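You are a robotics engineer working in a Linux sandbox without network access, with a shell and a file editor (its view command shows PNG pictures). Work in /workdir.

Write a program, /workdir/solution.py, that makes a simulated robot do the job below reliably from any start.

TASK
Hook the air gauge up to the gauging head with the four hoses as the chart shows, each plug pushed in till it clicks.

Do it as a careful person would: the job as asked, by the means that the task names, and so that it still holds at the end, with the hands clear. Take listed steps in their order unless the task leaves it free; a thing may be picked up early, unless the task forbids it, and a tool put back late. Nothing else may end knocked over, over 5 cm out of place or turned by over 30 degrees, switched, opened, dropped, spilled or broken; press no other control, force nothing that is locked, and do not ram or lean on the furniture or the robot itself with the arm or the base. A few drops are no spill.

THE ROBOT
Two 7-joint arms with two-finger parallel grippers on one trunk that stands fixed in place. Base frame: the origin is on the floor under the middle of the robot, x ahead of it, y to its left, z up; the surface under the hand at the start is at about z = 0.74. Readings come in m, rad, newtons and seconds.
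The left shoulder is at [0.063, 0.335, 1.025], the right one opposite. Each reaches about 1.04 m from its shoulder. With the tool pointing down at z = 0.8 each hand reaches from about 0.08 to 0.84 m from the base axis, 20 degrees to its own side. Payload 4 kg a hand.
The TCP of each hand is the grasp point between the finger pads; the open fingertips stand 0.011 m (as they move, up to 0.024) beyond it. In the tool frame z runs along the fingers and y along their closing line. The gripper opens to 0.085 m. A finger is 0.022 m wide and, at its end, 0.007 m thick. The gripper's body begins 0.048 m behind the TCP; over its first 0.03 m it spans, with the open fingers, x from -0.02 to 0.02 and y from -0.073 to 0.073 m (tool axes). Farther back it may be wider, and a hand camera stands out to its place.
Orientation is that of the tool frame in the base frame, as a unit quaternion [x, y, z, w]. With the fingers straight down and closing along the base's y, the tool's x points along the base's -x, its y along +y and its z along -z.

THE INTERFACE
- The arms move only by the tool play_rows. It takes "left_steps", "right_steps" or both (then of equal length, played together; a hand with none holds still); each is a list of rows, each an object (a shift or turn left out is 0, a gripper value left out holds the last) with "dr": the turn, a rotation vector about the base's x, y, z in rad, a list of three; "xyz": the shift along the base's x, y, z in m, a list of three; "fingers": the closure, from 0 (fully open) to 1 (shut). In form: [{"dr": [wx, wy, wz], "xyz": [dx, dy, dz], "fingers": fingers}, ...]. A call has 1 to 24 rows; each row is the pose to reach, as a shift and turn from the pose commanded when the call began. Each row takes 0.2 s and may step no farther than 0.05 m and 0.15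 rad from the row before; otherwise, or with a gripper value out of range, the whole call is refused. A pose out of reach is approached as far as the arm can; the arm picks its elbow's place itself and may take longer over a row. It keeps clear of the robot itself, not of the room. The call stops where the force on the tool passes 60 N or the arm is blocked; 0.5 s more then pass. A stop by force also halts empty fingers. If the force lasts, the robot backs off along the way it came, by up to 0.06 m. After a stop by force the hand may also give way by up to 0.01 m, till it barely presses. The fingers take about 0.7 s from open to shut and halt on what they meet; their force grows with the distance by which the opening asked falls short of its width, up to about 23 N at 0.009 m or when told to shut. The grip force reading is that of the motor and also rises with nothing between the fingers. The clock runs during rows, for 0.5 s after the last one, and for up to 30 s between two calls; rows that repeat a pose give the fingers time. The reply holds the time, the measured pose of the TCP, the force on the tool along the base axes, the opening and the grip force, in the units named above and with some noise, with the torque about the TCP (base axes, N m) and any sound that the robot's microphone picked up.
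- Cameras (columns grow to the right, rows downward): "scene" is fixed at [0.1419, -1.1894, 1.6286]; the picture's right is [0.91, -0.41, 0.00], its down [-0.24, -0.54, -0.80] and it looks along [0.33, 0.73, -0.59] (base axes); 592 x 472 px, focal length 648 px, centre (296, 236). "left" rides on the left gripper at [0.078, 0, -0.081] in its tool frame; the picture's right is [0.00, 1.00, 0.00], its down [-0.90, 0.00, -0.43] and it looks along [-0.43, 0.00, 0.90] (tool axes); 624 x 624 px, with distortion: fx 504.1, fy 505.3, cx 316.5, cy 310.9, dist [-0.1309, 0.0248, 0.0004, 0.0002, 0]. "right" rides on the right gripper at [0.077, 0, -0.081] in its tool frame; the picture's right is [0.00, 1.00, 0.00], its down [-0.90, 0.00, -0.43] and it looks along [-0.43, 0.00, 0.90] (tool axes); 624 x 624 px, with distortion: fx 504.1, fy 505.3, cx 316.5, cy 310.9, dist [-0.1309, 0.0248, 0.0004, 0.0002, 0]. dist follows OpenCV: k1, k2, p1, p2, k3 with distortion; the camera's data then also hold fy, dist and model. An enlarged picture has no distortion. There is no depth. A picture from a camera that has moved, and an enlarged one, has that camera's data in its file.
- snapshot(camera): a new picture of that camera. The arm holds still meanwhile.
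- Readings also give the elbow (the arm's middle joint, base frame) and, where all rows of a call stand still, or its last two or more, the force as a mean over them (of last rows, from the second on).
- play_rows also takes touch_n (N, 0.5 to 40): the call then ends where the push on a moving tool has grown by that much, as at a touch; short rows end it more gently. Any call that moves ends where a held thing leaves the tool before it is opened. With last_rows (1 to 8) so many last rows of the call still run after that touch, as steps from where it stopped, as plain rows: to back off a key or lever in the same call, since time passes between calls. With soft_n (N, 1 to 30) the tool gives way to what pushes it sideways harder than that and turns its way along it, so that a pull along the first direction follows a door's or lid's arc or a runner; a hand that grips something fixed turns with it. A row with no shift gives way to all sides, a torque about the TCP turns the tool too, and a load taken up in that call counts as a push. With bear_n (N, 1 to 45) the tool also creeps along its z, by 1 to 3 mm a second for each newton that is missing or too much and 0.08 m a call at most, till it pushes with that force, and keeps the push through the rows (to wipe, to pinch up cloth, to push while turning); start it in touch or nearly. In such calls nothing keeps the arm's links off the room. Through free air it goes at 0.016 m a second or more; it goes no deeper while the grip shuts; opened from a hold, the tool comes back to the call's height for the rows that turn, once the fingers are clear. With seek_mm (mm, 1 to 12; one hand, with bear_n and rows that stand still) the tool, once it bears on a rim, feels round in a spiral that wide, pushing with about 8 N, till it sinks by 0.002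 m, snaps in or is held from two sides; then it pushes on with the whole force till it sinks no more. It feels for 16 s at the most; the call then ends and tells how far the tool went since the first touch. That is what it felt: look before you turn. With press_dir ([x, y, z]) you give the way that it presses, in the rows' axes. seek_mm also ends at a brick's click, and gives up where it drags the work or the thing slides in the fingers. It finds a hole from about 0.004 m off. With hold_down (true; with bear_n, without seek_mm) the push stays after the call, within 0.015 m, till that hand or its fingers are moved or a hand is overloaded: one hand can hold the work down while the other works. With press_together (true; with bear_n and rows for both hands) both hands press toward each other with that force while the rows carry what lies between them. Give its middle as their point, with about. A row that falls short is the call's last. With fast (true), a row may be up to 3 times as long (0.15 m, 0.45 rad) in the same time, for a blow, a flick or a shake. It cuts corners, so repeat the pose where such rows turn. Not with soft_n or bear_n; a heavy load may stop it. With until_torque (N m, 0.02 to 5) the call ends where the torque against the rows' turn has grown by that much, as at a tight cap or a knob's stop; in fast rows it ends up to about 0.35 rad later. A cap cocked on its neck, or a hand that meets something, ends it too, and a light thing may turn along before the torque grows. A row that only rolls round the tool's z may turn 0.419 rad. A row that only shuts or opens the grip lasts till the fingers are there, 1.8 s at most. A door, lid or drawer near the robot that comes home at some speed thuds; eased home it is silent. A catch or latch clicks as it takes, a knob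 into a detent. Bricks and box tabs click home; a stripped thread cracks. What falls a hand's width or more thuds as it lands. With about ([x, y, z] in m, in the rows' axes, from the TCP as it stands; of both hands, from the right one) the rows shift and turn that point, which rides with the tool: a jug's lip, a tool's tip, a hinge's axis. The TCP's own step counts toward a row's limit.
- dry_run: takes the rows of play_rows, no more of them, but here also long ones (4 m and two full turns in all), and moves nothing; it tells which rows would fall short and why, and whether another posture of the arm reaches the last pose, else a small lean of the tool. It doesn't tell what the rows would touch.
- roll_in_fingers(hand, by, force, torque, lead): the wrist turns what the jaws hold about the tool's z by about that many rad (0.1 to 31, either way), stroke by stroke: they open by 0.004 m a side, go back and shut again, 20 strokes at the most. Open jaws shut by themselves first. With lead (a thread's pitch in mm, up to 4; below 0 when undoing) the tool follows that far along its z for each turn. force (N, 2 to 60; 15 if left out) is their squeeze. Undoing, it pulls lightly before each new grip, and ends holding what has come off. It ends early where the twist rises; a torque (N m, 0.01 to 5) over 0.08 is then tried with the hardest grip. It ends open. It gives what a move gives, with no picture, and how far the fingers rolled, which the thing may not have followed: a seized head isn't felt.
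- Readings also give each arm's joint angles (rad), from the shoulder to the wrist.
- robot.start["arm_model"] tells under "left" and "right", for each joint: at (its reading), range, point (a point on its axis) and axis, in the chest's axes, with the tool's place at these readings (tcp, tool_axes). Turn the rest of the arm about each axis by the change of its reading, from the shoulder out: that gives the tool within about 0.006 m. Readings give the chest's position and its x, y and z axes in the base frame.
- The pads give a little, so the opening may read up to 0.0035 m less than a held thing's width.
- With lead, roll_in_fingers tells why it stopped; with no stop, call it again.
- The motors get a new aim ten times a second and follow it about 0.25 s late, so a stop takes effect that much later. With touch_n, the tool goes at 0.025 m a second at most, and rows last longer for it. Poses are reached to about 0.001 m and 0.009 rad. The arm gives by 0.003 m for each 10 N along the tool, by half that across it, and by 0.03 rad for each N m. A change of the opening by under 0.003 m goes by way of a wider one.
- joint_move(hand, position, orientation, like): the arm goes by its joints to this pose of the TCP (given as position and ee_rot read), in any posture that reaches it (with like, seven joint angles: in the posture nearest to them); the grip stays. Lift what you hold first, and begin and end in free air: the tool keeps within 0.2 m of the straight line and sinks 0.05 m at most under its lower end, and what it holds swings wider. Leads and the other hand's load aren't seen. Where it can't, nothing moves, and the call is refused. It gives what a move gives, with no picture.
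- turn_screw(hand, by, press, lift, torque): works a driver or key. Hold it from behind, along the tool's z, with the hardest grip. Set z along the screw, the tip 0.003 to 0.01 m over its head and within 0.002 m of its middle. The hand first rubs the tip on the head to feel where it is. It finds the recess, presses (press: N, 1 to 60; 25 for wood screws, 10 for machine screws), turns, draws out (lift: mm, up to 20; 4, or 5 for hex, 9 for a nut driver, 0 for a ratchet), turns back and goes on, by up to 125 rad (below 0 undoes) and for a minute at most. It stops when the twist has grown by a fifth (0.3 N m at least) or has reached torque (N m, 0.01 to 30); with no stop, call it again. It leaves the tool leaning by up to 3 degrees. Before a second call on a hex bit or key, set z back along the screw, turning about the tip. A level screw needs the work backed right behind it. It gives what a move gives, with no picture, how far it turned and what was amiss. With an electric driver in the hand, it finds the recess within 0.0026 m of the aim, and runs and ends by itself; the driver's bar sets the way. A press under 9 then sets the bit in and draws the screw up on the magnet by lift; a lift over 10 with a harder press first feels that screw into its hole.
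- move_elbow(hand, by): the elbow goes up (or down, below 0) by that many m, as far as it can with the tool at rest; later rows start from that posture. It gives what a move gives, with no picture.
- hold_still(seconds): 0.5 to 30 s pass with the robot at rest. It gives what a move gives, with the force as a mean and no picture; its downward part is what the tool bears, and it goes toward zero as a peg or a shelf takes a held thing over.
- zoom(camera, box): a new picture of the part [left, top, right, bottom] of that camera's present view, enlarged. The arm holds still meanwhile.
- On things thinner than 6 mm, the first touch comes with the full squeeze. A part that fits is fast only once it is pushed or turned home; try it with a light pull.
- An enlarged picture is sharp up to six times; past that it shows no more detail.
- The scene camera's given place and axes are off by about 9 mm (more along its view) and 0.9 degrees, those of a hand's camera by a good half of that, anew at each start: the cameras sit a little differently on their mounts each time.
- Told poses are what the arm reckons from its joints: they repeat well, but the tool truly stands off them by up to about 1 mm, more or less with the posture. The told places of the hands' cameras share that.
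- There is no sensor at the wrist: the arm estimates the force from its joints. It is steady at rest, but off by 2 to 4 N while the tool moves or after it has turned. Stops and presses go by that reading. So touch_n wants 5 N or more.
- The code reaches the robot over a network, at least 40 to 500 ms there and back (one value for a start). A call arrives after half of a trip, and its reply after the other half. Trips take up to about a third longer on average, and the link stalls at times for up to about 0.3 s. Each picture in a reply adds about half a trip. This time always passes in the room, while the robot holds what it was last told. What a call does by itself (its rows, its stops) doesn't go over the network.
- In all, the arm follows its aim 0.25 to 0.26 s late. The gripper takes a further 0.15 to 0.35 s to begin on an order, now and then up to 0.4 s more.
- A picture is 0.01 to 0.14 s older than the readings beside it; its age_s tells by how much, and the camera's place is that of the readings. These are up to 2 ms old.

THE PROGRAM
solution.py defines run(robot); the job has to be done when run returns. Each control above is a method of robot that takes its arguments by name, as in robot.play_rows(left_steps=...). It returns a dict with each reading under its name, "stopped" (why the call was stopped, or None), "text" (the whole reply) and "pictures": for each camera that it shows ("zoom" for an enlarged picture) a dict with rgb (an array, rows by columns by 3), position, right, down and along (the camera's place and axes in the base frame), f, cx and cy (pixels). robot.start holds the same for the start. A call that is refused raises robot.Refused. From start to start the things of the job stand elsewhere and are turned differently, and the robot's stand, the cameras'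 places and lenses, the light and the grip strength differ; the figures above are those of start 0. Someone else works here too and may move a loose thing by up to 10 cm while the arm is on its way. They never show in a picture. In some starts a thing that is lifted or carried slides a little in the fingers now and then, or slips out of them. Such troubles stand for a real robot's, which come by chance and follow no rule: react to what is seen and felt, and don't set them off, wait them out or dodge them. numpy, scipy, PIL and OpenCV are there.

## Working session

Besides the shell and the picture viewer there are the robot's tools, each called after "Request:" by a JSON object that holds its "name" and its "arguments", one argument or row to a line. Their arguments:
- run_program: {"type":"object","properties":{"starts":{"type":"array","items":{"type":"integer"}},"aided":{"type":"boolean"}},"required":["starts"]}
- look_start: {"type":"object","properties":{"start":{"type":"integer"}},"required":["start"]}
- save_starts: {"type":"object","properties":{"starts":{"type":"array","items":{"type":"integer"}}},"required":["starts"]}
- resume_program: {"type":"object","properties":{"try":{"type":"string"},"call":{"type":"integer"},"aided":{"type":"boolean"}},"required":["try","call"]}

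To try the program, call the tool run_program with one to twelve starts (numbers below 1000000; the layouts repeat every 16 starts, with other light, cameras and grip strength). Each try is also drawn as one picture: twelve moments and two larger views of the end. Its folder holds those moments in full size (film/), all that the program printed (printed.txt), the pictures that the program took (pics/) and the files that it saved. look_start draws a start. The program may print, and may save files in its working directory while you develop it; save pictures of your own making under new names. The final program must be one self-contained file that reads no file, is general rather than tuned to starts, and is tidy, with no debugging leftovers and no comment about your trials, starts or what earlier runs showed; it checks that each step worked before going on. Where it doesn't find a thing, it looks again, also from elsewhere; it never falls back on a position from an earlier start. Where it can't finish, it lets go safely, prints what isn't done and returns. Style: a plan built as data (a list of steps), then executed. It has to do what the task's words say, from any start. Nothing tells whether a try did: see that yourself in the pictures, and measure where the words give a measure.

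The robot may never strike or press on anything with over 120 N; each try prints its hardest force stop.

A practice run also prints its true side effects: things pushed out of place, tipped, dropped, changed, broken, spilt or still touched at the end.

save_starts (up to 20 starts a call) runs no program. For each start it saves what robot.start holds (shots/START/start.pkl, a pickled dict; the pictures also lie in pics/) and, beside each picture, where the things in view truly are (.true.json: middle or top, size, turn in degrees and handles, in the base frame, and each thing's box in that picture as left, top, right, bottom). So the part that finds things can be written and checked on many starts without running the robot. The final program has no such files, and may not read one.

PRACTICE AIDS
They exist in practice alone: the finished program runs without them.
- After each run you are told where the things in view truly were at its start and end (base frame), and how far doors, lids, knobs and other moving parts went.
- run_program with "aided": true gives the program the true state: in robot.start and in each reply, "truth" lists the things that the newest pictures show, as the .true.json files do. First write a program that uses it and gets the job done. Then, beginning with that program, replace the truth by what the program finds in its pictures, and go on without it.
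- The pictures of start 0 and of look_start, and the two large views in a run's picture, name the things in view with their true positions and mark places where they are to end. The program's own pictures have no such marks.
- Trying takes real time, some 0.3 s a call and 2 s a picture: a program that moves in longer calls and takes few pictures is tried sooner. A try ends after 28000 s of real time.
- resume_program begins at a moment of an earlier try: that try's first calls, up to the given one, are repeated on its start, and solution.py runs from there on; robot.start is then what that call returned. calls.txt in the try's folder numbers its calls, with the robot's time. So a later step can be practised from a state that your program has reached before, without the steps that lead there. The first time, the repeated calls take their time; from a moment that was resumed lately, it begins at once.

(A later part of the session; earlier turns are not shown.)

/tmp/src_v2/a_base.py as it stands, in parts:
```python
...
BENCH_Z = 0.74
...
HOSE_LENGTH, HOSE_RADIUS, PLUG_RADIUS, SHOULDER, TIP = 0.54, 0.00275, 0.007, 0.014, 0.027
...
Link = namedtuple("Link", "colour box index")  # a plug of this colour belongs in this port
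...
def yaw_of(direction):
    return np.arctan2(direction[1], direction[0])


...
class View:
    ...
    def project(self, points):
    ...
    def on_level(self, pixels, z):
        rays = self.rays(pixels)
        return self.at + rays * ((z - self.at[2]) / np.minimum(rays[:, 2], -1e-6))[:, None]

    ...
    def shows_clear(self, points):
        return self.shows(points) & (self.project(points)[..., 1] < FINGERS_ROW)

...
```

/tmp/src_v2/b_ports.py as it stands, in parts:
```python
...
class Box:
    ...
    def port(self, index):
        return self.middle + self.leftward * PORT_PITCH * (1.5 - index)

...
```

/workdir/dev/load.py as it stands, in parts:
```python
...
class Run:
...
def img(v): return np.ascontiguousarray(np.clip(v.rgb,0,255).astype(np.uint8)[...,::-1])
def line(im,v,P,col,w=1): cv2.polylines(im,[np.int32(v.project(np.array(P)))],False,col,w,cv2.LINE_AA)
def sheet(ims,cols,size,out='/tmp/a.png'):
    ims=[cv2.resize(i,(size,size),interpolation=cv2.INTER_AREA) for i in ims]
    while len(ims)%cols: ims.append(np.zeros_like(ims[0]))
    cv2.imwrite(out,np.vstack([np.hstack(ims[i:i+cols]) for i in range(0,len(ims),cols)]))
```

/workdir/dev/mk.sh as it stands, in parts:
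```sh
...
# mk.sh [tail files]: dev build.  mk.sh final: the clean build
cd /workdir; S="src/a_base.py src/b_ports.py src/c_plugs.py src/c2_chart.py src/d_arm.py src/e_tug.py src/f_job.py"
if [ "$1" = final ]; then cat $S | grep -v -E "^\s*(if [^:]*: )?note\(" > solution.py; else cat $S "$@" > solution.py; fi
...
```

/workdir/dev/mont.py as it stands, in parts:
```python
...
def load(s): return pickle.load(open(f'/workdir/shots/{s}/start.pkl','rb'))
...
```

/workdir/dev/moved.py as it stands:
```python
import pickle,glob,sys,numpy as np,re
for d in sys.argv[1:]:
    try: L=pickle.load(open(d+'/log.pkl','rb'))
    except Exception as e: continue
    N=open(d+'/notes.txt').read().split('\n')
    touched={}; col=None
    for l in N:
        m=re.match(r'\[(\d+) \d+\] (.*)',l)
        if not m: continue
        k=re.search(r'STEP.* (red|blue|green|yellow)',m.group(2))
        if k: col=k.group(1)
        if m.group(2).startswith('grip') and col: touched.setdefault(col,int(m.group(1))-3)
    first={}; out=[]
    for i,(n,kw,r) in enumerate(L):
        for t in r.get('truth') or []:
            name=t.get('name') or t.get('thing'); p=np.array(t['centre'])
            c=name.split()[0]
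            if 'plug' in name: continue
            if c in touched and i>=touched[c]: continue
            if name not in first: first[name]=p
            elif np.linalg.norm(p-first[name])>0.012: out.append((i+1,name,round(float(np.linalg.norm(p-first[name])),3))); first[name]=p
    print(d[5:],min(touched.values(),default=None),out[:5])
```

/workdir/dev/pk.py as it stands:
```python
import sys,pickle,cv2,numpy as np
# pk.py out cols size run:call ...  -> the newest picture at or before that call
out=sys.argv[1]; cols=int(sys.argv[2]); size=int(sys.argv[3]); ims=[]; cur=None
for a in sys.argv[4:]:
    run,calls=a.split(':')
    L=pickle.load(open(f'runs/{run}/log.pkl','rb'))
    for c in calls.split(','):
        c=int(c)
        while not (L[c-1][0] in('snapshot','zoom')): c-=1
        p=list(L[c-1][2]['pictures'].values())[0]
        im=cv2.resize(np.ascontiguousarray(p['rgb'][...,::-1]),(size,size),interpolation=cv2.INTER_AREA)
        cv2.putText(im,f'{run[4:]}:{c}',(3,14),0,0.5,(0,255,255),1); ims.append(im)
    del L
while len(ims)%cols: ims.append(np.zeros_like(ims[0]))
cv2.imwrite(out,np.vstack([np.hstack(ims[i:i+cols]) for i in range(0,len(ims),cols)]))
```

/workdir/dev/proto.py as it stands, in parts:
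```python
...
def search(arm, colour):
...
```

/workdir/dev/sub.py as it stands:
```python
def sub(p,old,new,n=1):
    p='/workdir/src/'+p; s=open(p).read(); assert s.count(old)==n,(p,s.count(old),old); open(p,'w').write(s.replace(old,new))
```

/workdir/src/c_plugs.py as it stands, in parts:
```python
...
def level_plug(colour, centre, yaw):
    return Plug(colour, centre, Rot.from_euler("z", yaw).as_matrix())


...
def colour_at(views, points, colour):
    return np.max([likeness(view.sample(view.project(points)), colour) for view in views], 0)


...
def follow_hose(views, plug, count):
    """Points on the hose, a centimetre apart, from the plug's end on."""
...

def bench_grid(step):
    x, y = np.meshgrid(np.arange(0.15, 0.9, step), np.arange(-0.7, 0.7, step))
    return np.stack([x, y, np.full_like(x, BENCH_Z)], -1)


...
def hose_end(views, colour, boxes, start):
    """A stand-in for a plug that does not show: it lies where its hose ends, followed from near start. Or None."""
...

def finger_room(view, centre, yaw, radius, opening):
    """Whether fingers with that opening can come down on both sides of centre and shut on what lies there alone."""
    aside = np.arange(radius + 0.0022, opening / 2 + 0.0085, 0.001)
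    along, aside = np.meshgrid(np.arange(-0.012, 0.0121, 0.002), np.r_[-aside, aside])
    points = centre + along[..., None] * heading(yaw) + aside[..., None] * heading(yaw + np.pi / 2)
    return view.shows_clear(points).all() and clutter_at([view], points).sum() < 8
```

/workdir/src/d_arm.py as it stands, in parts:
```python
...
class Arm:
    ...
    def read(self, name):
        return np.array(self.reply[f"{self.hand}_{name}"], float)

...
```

```bash
cd /workdir; python dev/dig.py runs/017_* | cut -c1-1300; python dev/moved.py runs/017_start39 | cut -c1-400
```

```text
017_start39 T 4596 grip 40 F 19 port n69 ag>=0.00 out -2.4..11.4 | 83:tugr2; 226:FAULT drop green head 3 13; 227:!heard thud; 234:port green head empty; 275:FAULT drop green gauge 9 16; 276:!heard thud; 282:port green gauge empty; 326:FAULT drop yellow gauge 17 19; 327:!heard thud; 334:port yellow gauge empty; 338:tugr0; 350:!heard pop, thud; 351:!heard thud, thud; 414:hose end (([0.468, 0.125, 0.747]), (-1.92)); 420:tug(none); 427:tug(none); 435:tug(none); 437:tug(none); 501:hose end (([0.468, 0.125, 0.747]), (-1.93)); 507:tug(none); 514:tug(none); 522:tug(none); 524:tug(none); 588:hose end (([0.468, 0.125, 0.747]), (-1.95)); 594:tug(none); 601:tug(none); 609:tug(none); 611:tug(none); 676:hose end (([0.468, 0.125, 0.747]), (-1.94)); 681:tug(none); 688:tug(none); 696:tug(none); 698:tug(none); 770:hose end (([0.468, 0.125, 0.747]), (-1.92)); 776:tug(none); 783:tug(none); 791:tug(none); 793:tug(none); 858:hose end (([0.468, 0.125, 0.747]), (-1.94)); 864:tug(none); 871:tug(none); 879:tug(none); 881:tug(none); 945:hose end (([0.468, 0.125, 0.747]), (-1.96)); 951:tug(none); 958:tug(none); 966:tug(none); 968:tug(none); 1034:no route right [ 0.598 -0.908  0.844]; 1034:right failed; 1103:hose end (([0.468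, 0.125, 0.747]), (-1.96)); 1109:tug(none); 1116:tug(none); 1124:tug(none); 1126:tug
017_start40 T 1851 grip 32 F 19 port n35 ag>=0.03 out -0.4..10.5 | 114:FAULT half yellow head; 131:port yellow head empty; 144:tugr7; 228:FAULT half blue head; 245:port blue head None; 247:port blue head loose; 257:from port 0.014; 287:FAULT drop red head 3 8; 288:!heard thud; 294:port red head empty; 325:right failed; 330:tugr0; 336:gripfail; 346:right failed; 351:tugr15; 370:right failed; 375:tugr9; 392:right failed; 397:tugr9; 414:right failed; 430:FAULT drop green head 12 15; 438:port green head empty; 535:hose end (([ 0.312, -0.217,  0.747]), (-2.6)); 541:tug(none); 544:tug(none); 554:tug(none); 564:tug(none); 573:tug(none); 582:port red gauge empty; 582:port green gauge empty; 656:hose end (([ 0.216, -0.178,  0.747]), (-2.79)); 662:tug(none); 673:tug(none); 683:tug(none); 694:tug(none); 704:tug(none); 712:tug(none); 787:hose end (([ 0.312, -0.217,  0.747]), (-2.6)); 793:tug(none); 796:tug(none); 806:tug(none); 816:tug(none); 824:tug(none); 833:port red gauge empty; 833:port green gauge empty; 907:hose end (([ 0.216, -0.181,  0.747]), (-2.73)); 913:tug(none); 924:tug(none); 934:tug(none); 945:tug(none); 956:tug(none); 964:tug(none); 1038:hose end (([ 0.312, -0.217,  0.747]), (-2.6)); 1043:tug(none); 1046:tug(none); 1056:tug(none); 1066:tug(none); 1074:tug(none); 1083:port re
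017_start41 T 1053 grip 33 F 19 port n24 ag>=0.03 out -0.5..10.9 | 91:FAULT half red head; 107:port red head loose; 111:from port 0.0137; 122:port red head empty; 251:FAULT half green head; 268:port green head loose; 272:from port 0.014; 302:FAULT drop green gauge 12 15; 303:!heard thud; 309:port green gauge empty; 320:tugr2; 355:port green gauge empty; 359:tugr0; 402:port green gauge empty; 433:port green gauge empty; 437:tugr0; 496:FAULT drop blue gauge 16 16; 504:port blue gauge empty
017_start42 T 755 grip 29 F 22 port n19 ag>=0.03 out -2.4..8.0 | 185:FAULT drop yellow head 15 18; 192:port yellow head empty; 272:FAULT half blue head; 289:port blue head empty; 301:tugr2; 353:FAULT half green head; 370:port green head loose; 374:from port 0.014
017_start43 T 1157 grip 24 F 22 port n28 ag>=0.03 out -0.5..7.9 | 245:FAULT half green gauge; 262:port green gauge empty; 266:tugr2; 283:tugr2; 293:!heard pop; 334:port green gauge empty; 339:tugr0; 454:port yellow head empty; 478:tug(none); 480:tug(none); 482:tugr10; 499:tug(none); 501:tugr23; 510:gripfail; 520:tug(none); 522:tug(none); 524:tugr29; 537:travel failed right [ 0.38 -0.12  1.03] [-0.7  0.7 -0.5]; 556:FAULT drop yellow head 7 20; 557:!heard thud; 564:port yellow head empty
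017_start44 T 790 grip 24 F 19 port n20 ag>=0.03 out -1.8..7.6 | 95:FAULT drop red head 3 8; 96:!heard thud; 102:port red head empty; 142:FAULT drop red gauge 15 17; 143:!heard thud; 149:port red gauge empty; 168:tugr0; 175:gripfail; 196:tugr3; 282:FAULT drop yellow head 18 19; 289:port yellow head empty; 418:FAULT drop blue head 2 17; 427:port blue head empty
017_start39 87 [(350, 'air gauge', 0.036)]
```

```bash
cd /workdir; awk -F'[][ ]' '($2>=334 && $2<=352)' runs/017_start39/notes.txt | cut -c1-200; awk -F'[][ ]' '($2>=279 && $2<=300)' runs/017_start43/notes.txt | cut -c1-200; grep -E "^ *(34[3-9]|35[01]) " runs/017_start39/calls.txt | cut -c1-100; ls -la runs/017_start39/log.pkl runs/017_start40/log.pkl; ls runs/017_start39/pics | head -3;  ls runs/017_start39/pics | wc -l
```

```text
[334 568] port yellow gauge 2 0.0065 0.0008 -0.0001 0.15
[334 568] EV port yellow gauge empty
[336 571] find left (0.38, 0.12, 0, 0.1) [(([0.469, 0.277, 0.747]), (0.51), (0.96)), (([0.532, 0.093, 0.756]), (-0.27), (0.8))]
[338 574] tug 21 [0, 0, 6, 7, 8, 9, 10, 11, 12, 13, 14, 15, 16, 17, 18] [0.536 0.093 0.751] -0.28 ((2.79), 0, ([0.528, 0.095, 0.755]), ([-0.07 ,  0.121]), (0.0))
[345 592] grip 0.0014000000000000679 0.0137 40.0
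[350 607] !heard pop, thud
[351 608] !heard thud, thud
[352 608] find left (0.38, 0.12, 0, 0.1) []
[281 516] find right (0.38, 0.12, 0, 0.1) [(([ 0.552, -0.064,  0.754]), (0.68), (0.85))]
[283 519] tug 23 [2, 3, 4, 5, 13, 14, 15, 16, 17, 18, 19, 20] [ 0.553 -0.063  0.751] 0.68 ((2.32), 2, ([ 0.525, -0.096,  0.743]), ([-0.1  , -0.173]), (0.0))
[292 541] grip 0.0012000000000000899 0.0036 23.6
[293 549] !heard pop
[299 558] find right (0.38, 0.12, 0, 0.1) [(([ 0.407, -0.099,  0.748]), (2.17), (0.95))]
343 589.8 s play_rows
344 590.6 s play_rows
345 591.8 s play_rows
346 600.2 s play_rows
347 601.5 s play_rows
348 603.1 s play_rows
349 604.7 s play_rows
350 606.6 s play_rows
351 608.0 s play_rows
-rw-r--r-- 1 agent agent 911182048 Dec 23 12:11 runs/017_start39/log.pkl
-rw-r--r-- 1 agent agent 256877926 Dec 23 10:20 runs/017_start40/log.pkl
000_left.json
000_left.png
000_right.json
1546
```

```bash
cd /workdir; cat > /tmp/t.py <<'E'
import pickle
L=pickle.load(open('runs/017_start39/log.pkl','rb'))[:440]
pickle.dump(L,open('runs/017_start39/log.pkl','wb'))
for i in range(344,352):
    n,kw,r=L[i]; print(i+1,n,len(kw.get('left_steps',[])),r.get('left_position'),r.get('left_ft_force'),r.get('left_opening'),(r.get('stopped') or '')[:90],r.get('heard'))
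L=pickle.load(open('runs/017_start43/log.pkl','rb'))
for i in range(291,297):
    n,kw,r=L[i]; print(i+1,n,len(kw.get('right_steps',[])),r.get('right_position'),r.get('right_ft_force'),r.get('right_opening'),(r.get('stopped') or '')[:90],r.get('heard'))
E
python /tmp/t.py; python dev/pk.py /tmp/a.png 4 400 017_start39:338,352,420 017_start43:283,299 017_start40:325,330,351,375,397,414,541
```

```text
345 play_rows 1 [0.5285, 0.0944, 0.7649] [-2.4, -0.7, 1.2] 0.0137  None
346 play_rows 13 [0.4577, 0.2157, 0.7669] [1.4, -1.9, 0.6] 0.0137  None
347 play_rows 1 [0.4574, 0.2153, 0.767] [1.6, -3.2, 0.0] 0.0275  None
348 play_rows 5 [0.4572, 0.2155, 0.8111] [2.9, -3.1, -2.0] 0.0275  None
349 play_rows 1 [0.4577, 0.2151, 0.8109] [4.1, -4.2, -2.5] 0.0861  None
350 play_rows 6 [0.4046, 0.1536, 0.9771] [2.7, 1.9, -1.4] 0.0848  pop, thud
351 play_rows 4 [0.3807, 0.1194, 1.0302] [1.7, 0.8, -1.7] 0.0848  thud, thud
352 snapshot 0 None None None  None
292 play_rows 1 [0.5247, -0.0957, 0.7647] [0.0, 0.0, -0.2] 0.0036  None
293 play_rows 16 [0.4511, -0.2329, 0.7903] [-0.3, 0.7, 0.4] 0.0036 stopped in row 11 (right hand): the force on the tool changed by as much as was asked; the pop
294 play_rows 1 [0.4512, -0.2326, 0.7902] [0.0, 0.9, 0.3] 0.0277  None
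295 play_rows 5 [0.4501, -0.2325, 0.8355] [-0.3, 0.4, 0.6] 0.0277  None
296 play_rows 1 [0.45, -0.2324, 0.8352] [0.1, 0.1, 1.0] 0.0851  None
297 play_rows 6 [0.4069, -0.1624, 0.9702] [-2.3, 0.0, 0.5] 0.0851  None
```

View /tmp/a.png

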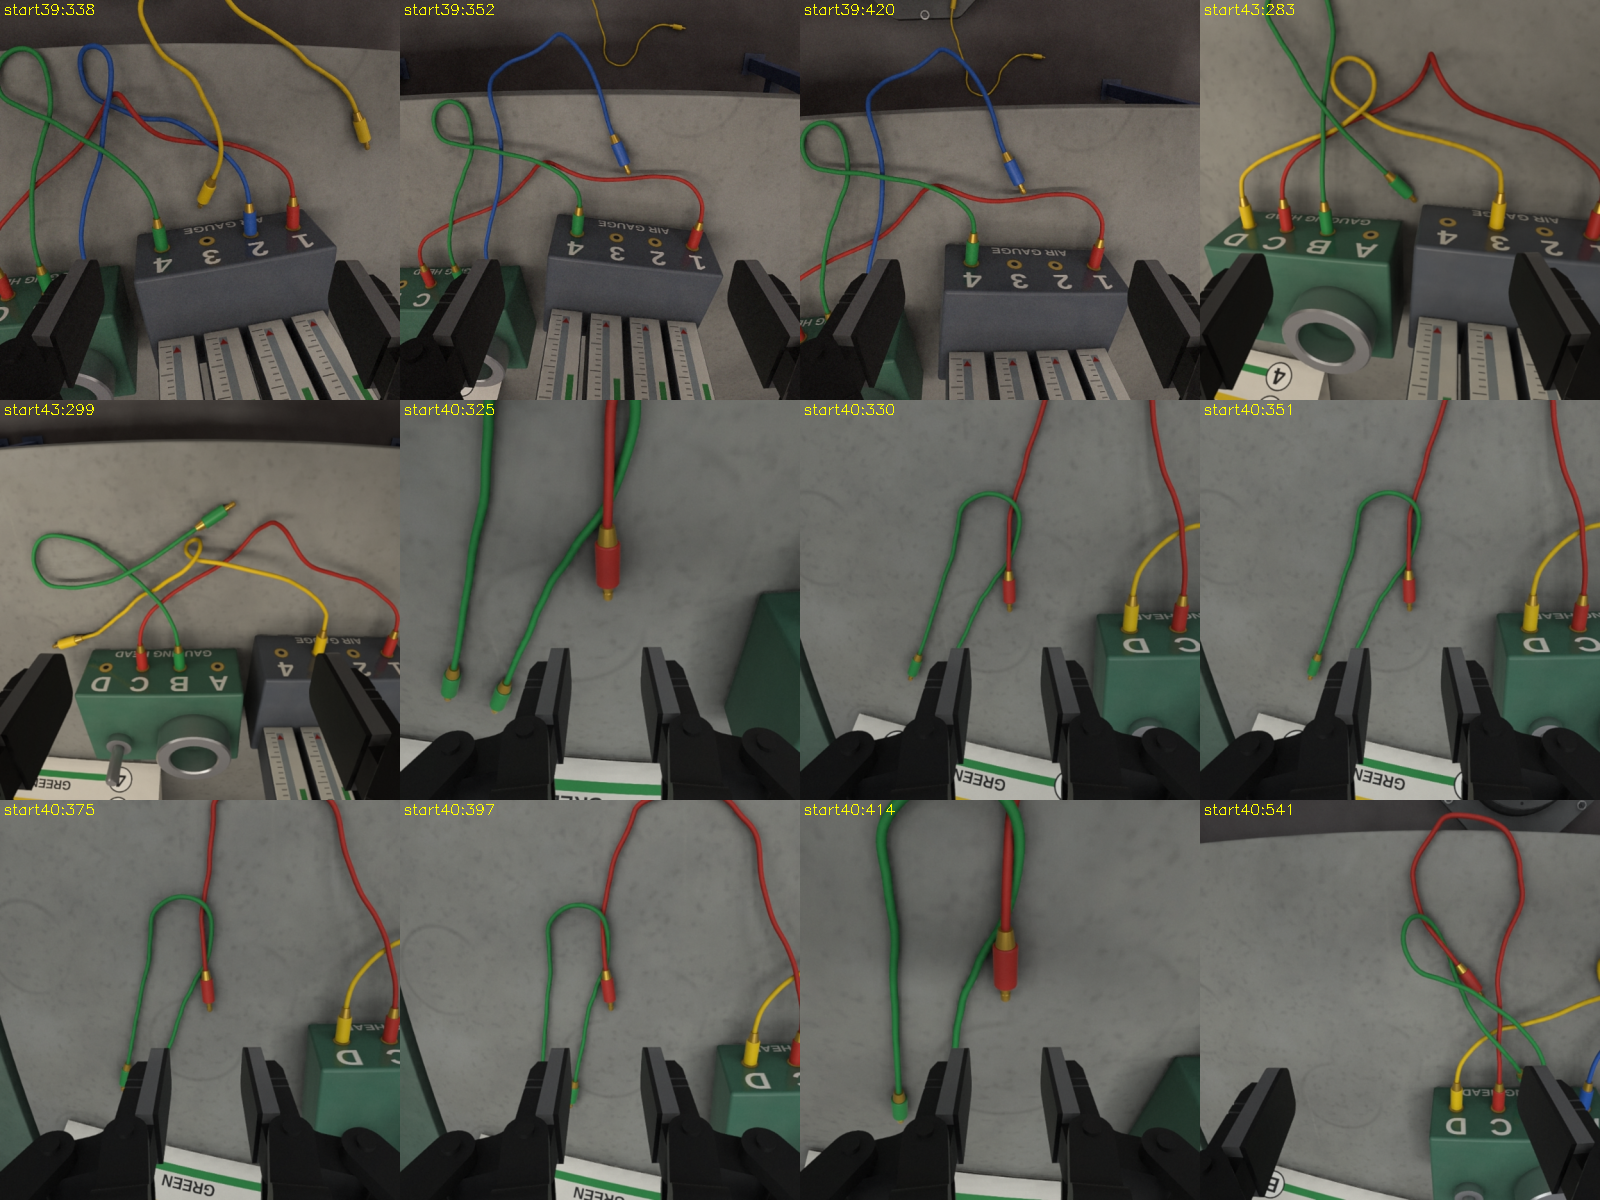

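```bash
cd /workdir; cat > /tmp/t.py <<'E'
import pickle,re,glob,numpy as np
nums=lambda s:[float(x) for x in re.findall(r'-?\d+\.?\d*(?:e-?\d+)?',s)]
rows=[]
for d in sorted(glob.glob('runs/01[67]_*')):
    L=pickle.load(open(d+'/log.pkl','rb')); col=None
    for l in open(d+'/notes.txt'):
        m=re.match(r'\[(\d+) \d+\] (.*)',l)
        if not m: continue
        c=int(m.group(1)); b=m.group(2)
        k=re.search(r'STEP.* (red|blue|green|yellow)',b)
        if k: col=k.group(1)
        if b.startswith('find') and c<=len(L):
            v=nums(b[b.index('['):]); T=[np.array(t['centre']) for t in L[c-1][2].get('truth',[]) if t['name']==col+' plug']
            for i in range(0,len(v),5):
                p=np.array(v[i:i+3]); e=min([np.linalg.norm((t-p)[:2]) for t in T],default=9)
                if v[i+4]<0.7: rows.append((d[5:],c,col,p[:2].tolist(),v[i+4],round(e,3)))
    del L
bad=[r for r in rows if r[5]>0.03]; good=[r for r in rows if r[5]<=0.03]
print(len(good),np.percentile([r[4] for r in good],[5,25,50,75]),len(bad))
seen=set()
for r in bad:
    k=(r[0],r[2],round(r[3][0],1),round(r[3][1],1))
    if k not in seen: seen.add(k); print(r)
E
python /tmp/t.py;  awk -F'[][ ]' '($2>=328 && $2<=337)' runs/017_start40/notes.txt | cut -c1-200;  awk -F'[][ ]' '($2>=465 && $2<=660)' runs/017_start40/notes.txt | grep -E "STEP|find.*\(\(" | cut -c1-150 | head -20
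```

```text
17 [0.484 0.56  0.59  0.63 ] 3
('016_start41', 736, 'blue', [0.685, -0.603], 0.46, np.float64(0.643))
('017_start39', 414, 'yellow', [0.589, -0.908], 0.51, np.float64(1.065))
[328 560] find right (0.38, 0.4, 0, 0.1) [(([ 0.511, -0.284,  0.747]), (0.03), (0.92))]
[330 563] tug 18 [0, 0, 9, 10, 11, 12, 13, 14, 15] [ 0.511 -0.284  0.747] 0.02 ((2.33), 0, ([ 0.52 , -0.284,  0.747]), ([0.043, 0.025]), (0.7))
[336 580] grip failed 0.0043000000000000815
[573 975] STEP clear the hands
[578 984] STEP check all ports
[590 1007] STEP plug the red hose into port 1 of the gauge
[597 1018] find right (0.38, 0.12, 0, 0.1) [(([ 0.384, -0.148,  0.746]), (0.68), (0.59))]
[613 1045] find right (0.34, 0.12, 0, -0.25) [(([ 0.383, -0.148,  0.747]), (0.68), (0.59))]
[631 1074] find left (0.38, -0.14, 0, 0.1) [(([ 0.383, -0.146,  0.747]), (0.68), (0.55))]
```

```bash
cd /workdir; python - <<'E'
exec(open('/workdir/dev/sub.py').read())
s=open('src/c_plugs.py').read()
a=s.index('def bench_grid'); b=s.index('def finger_room')
s=s[:a]+'''def hose_end(views, seated):
    """A stand-in for a plug that does not show: it lies where the hose ends, followed from its seated plug. Or None."""
    traces = []
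    for view in views:
        if view.shows_clear(seated.centre):
            start = view.on_level(view.project(seated.centre), BENCH_Z + PLUG_RADIUS)[0]
            hose = follow_hose([view], level_plug(seated.colour, start, seated.yaw), int(HOSE_LENGTH / 0.01))
            traces.append(hose[colour_at([view], hose, seated.colour) > 0.5])
    hose = max(traces, key=len, default=[])
    return level_plug(seated.colour, hose[-1], yaw_of(hose[-1] - hose[-3])) if len(hose) > 20 else None


'''+s[b:]
open('src/c_plugs.py','w').write(s)
E
cat > /tmp/t.py <<'E'
exec(open('dev/load.py').read())
ims=[]
for name,a,b,link in (('017_start40',465,535,Link('green','head',1)),('017_start40',590,656,Link('red','head',2)),('016_start41',670,736,Link('blue','head',0)),('014_start36',590,654,Link('yellow','head',3))):
    R=Run(name); box=R.job.boxes[link.box]; seated=level_plug(link.colour,box.port(link.index)-SHOULDER*box.inward,box.yaw)
    cs=[c for c in range(a,b+1) if R.L[c-1][0]=='snapshot']; V=[R.view(c)[1] for c in cs]
    T=[t['centre'] for c in cs for t in R.L[c-1][2].get('truth',[]) if t['name']==link.colour+' plug' and t['centre'][2]<0.77][:1]
    t0=time.time(); e=hose_end(V,seated); print(name,T,e and (e.centre,e.yaw),time.time()-t0)
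    tr=[]
    for v in V:
        if v.shows_clear(seated.centre):
            h=follow_hose([v],level_plug(link.colour,v.on_level(v.project(seated.centre),BENCH_Z+PLUG_RADIUS)[0],seated.yaw),54); tr.append(((colour_at([v],h,link.colour)>0.5).sum(),v,h))
    print([int(t[0]) for t in tr])
    for n,v,h in sorted(tr,key=lambda t:-t[0])[:2]:
        im=img(v); line(im,v,h,(255,255,255),1); cv2.circle(im,tuple(np.int32(v.project(h[-1]))),6,(255,0,255),2); ims.append(im)
    del R,V
sheet(ims,4,400)
E
python /tmp/t.py
```

```text
017_start40 [[0.505, -0.07, 0.753]] (array([ 0.495, -0.082,  0.743]), np.float64(0.7103185307179585)) 0.08558845520019531
[50, 8, 30, 10]
017_start40 [[0.383, -0.146, 0.747]] (array([ 0.285, -0.105,  0.743]), np.float64(3.0665130209103033)) 0.057041168212890625
[9, 22, 1, 22, 8]
016_start41 [[0.462, 0.145, 0.753]] (array([0.283, 0.055, 0.743]), np.float64(2.8786064358704166)) 0.08867764472961426
[24, 22, 23, 24]
014_start36 [[0.489, 0.135, 0.747]] (array([0.469, 0.107, 0.743]), np.float64(0.9211975511965985)) 0.05444073677062988
[48, 11]
```

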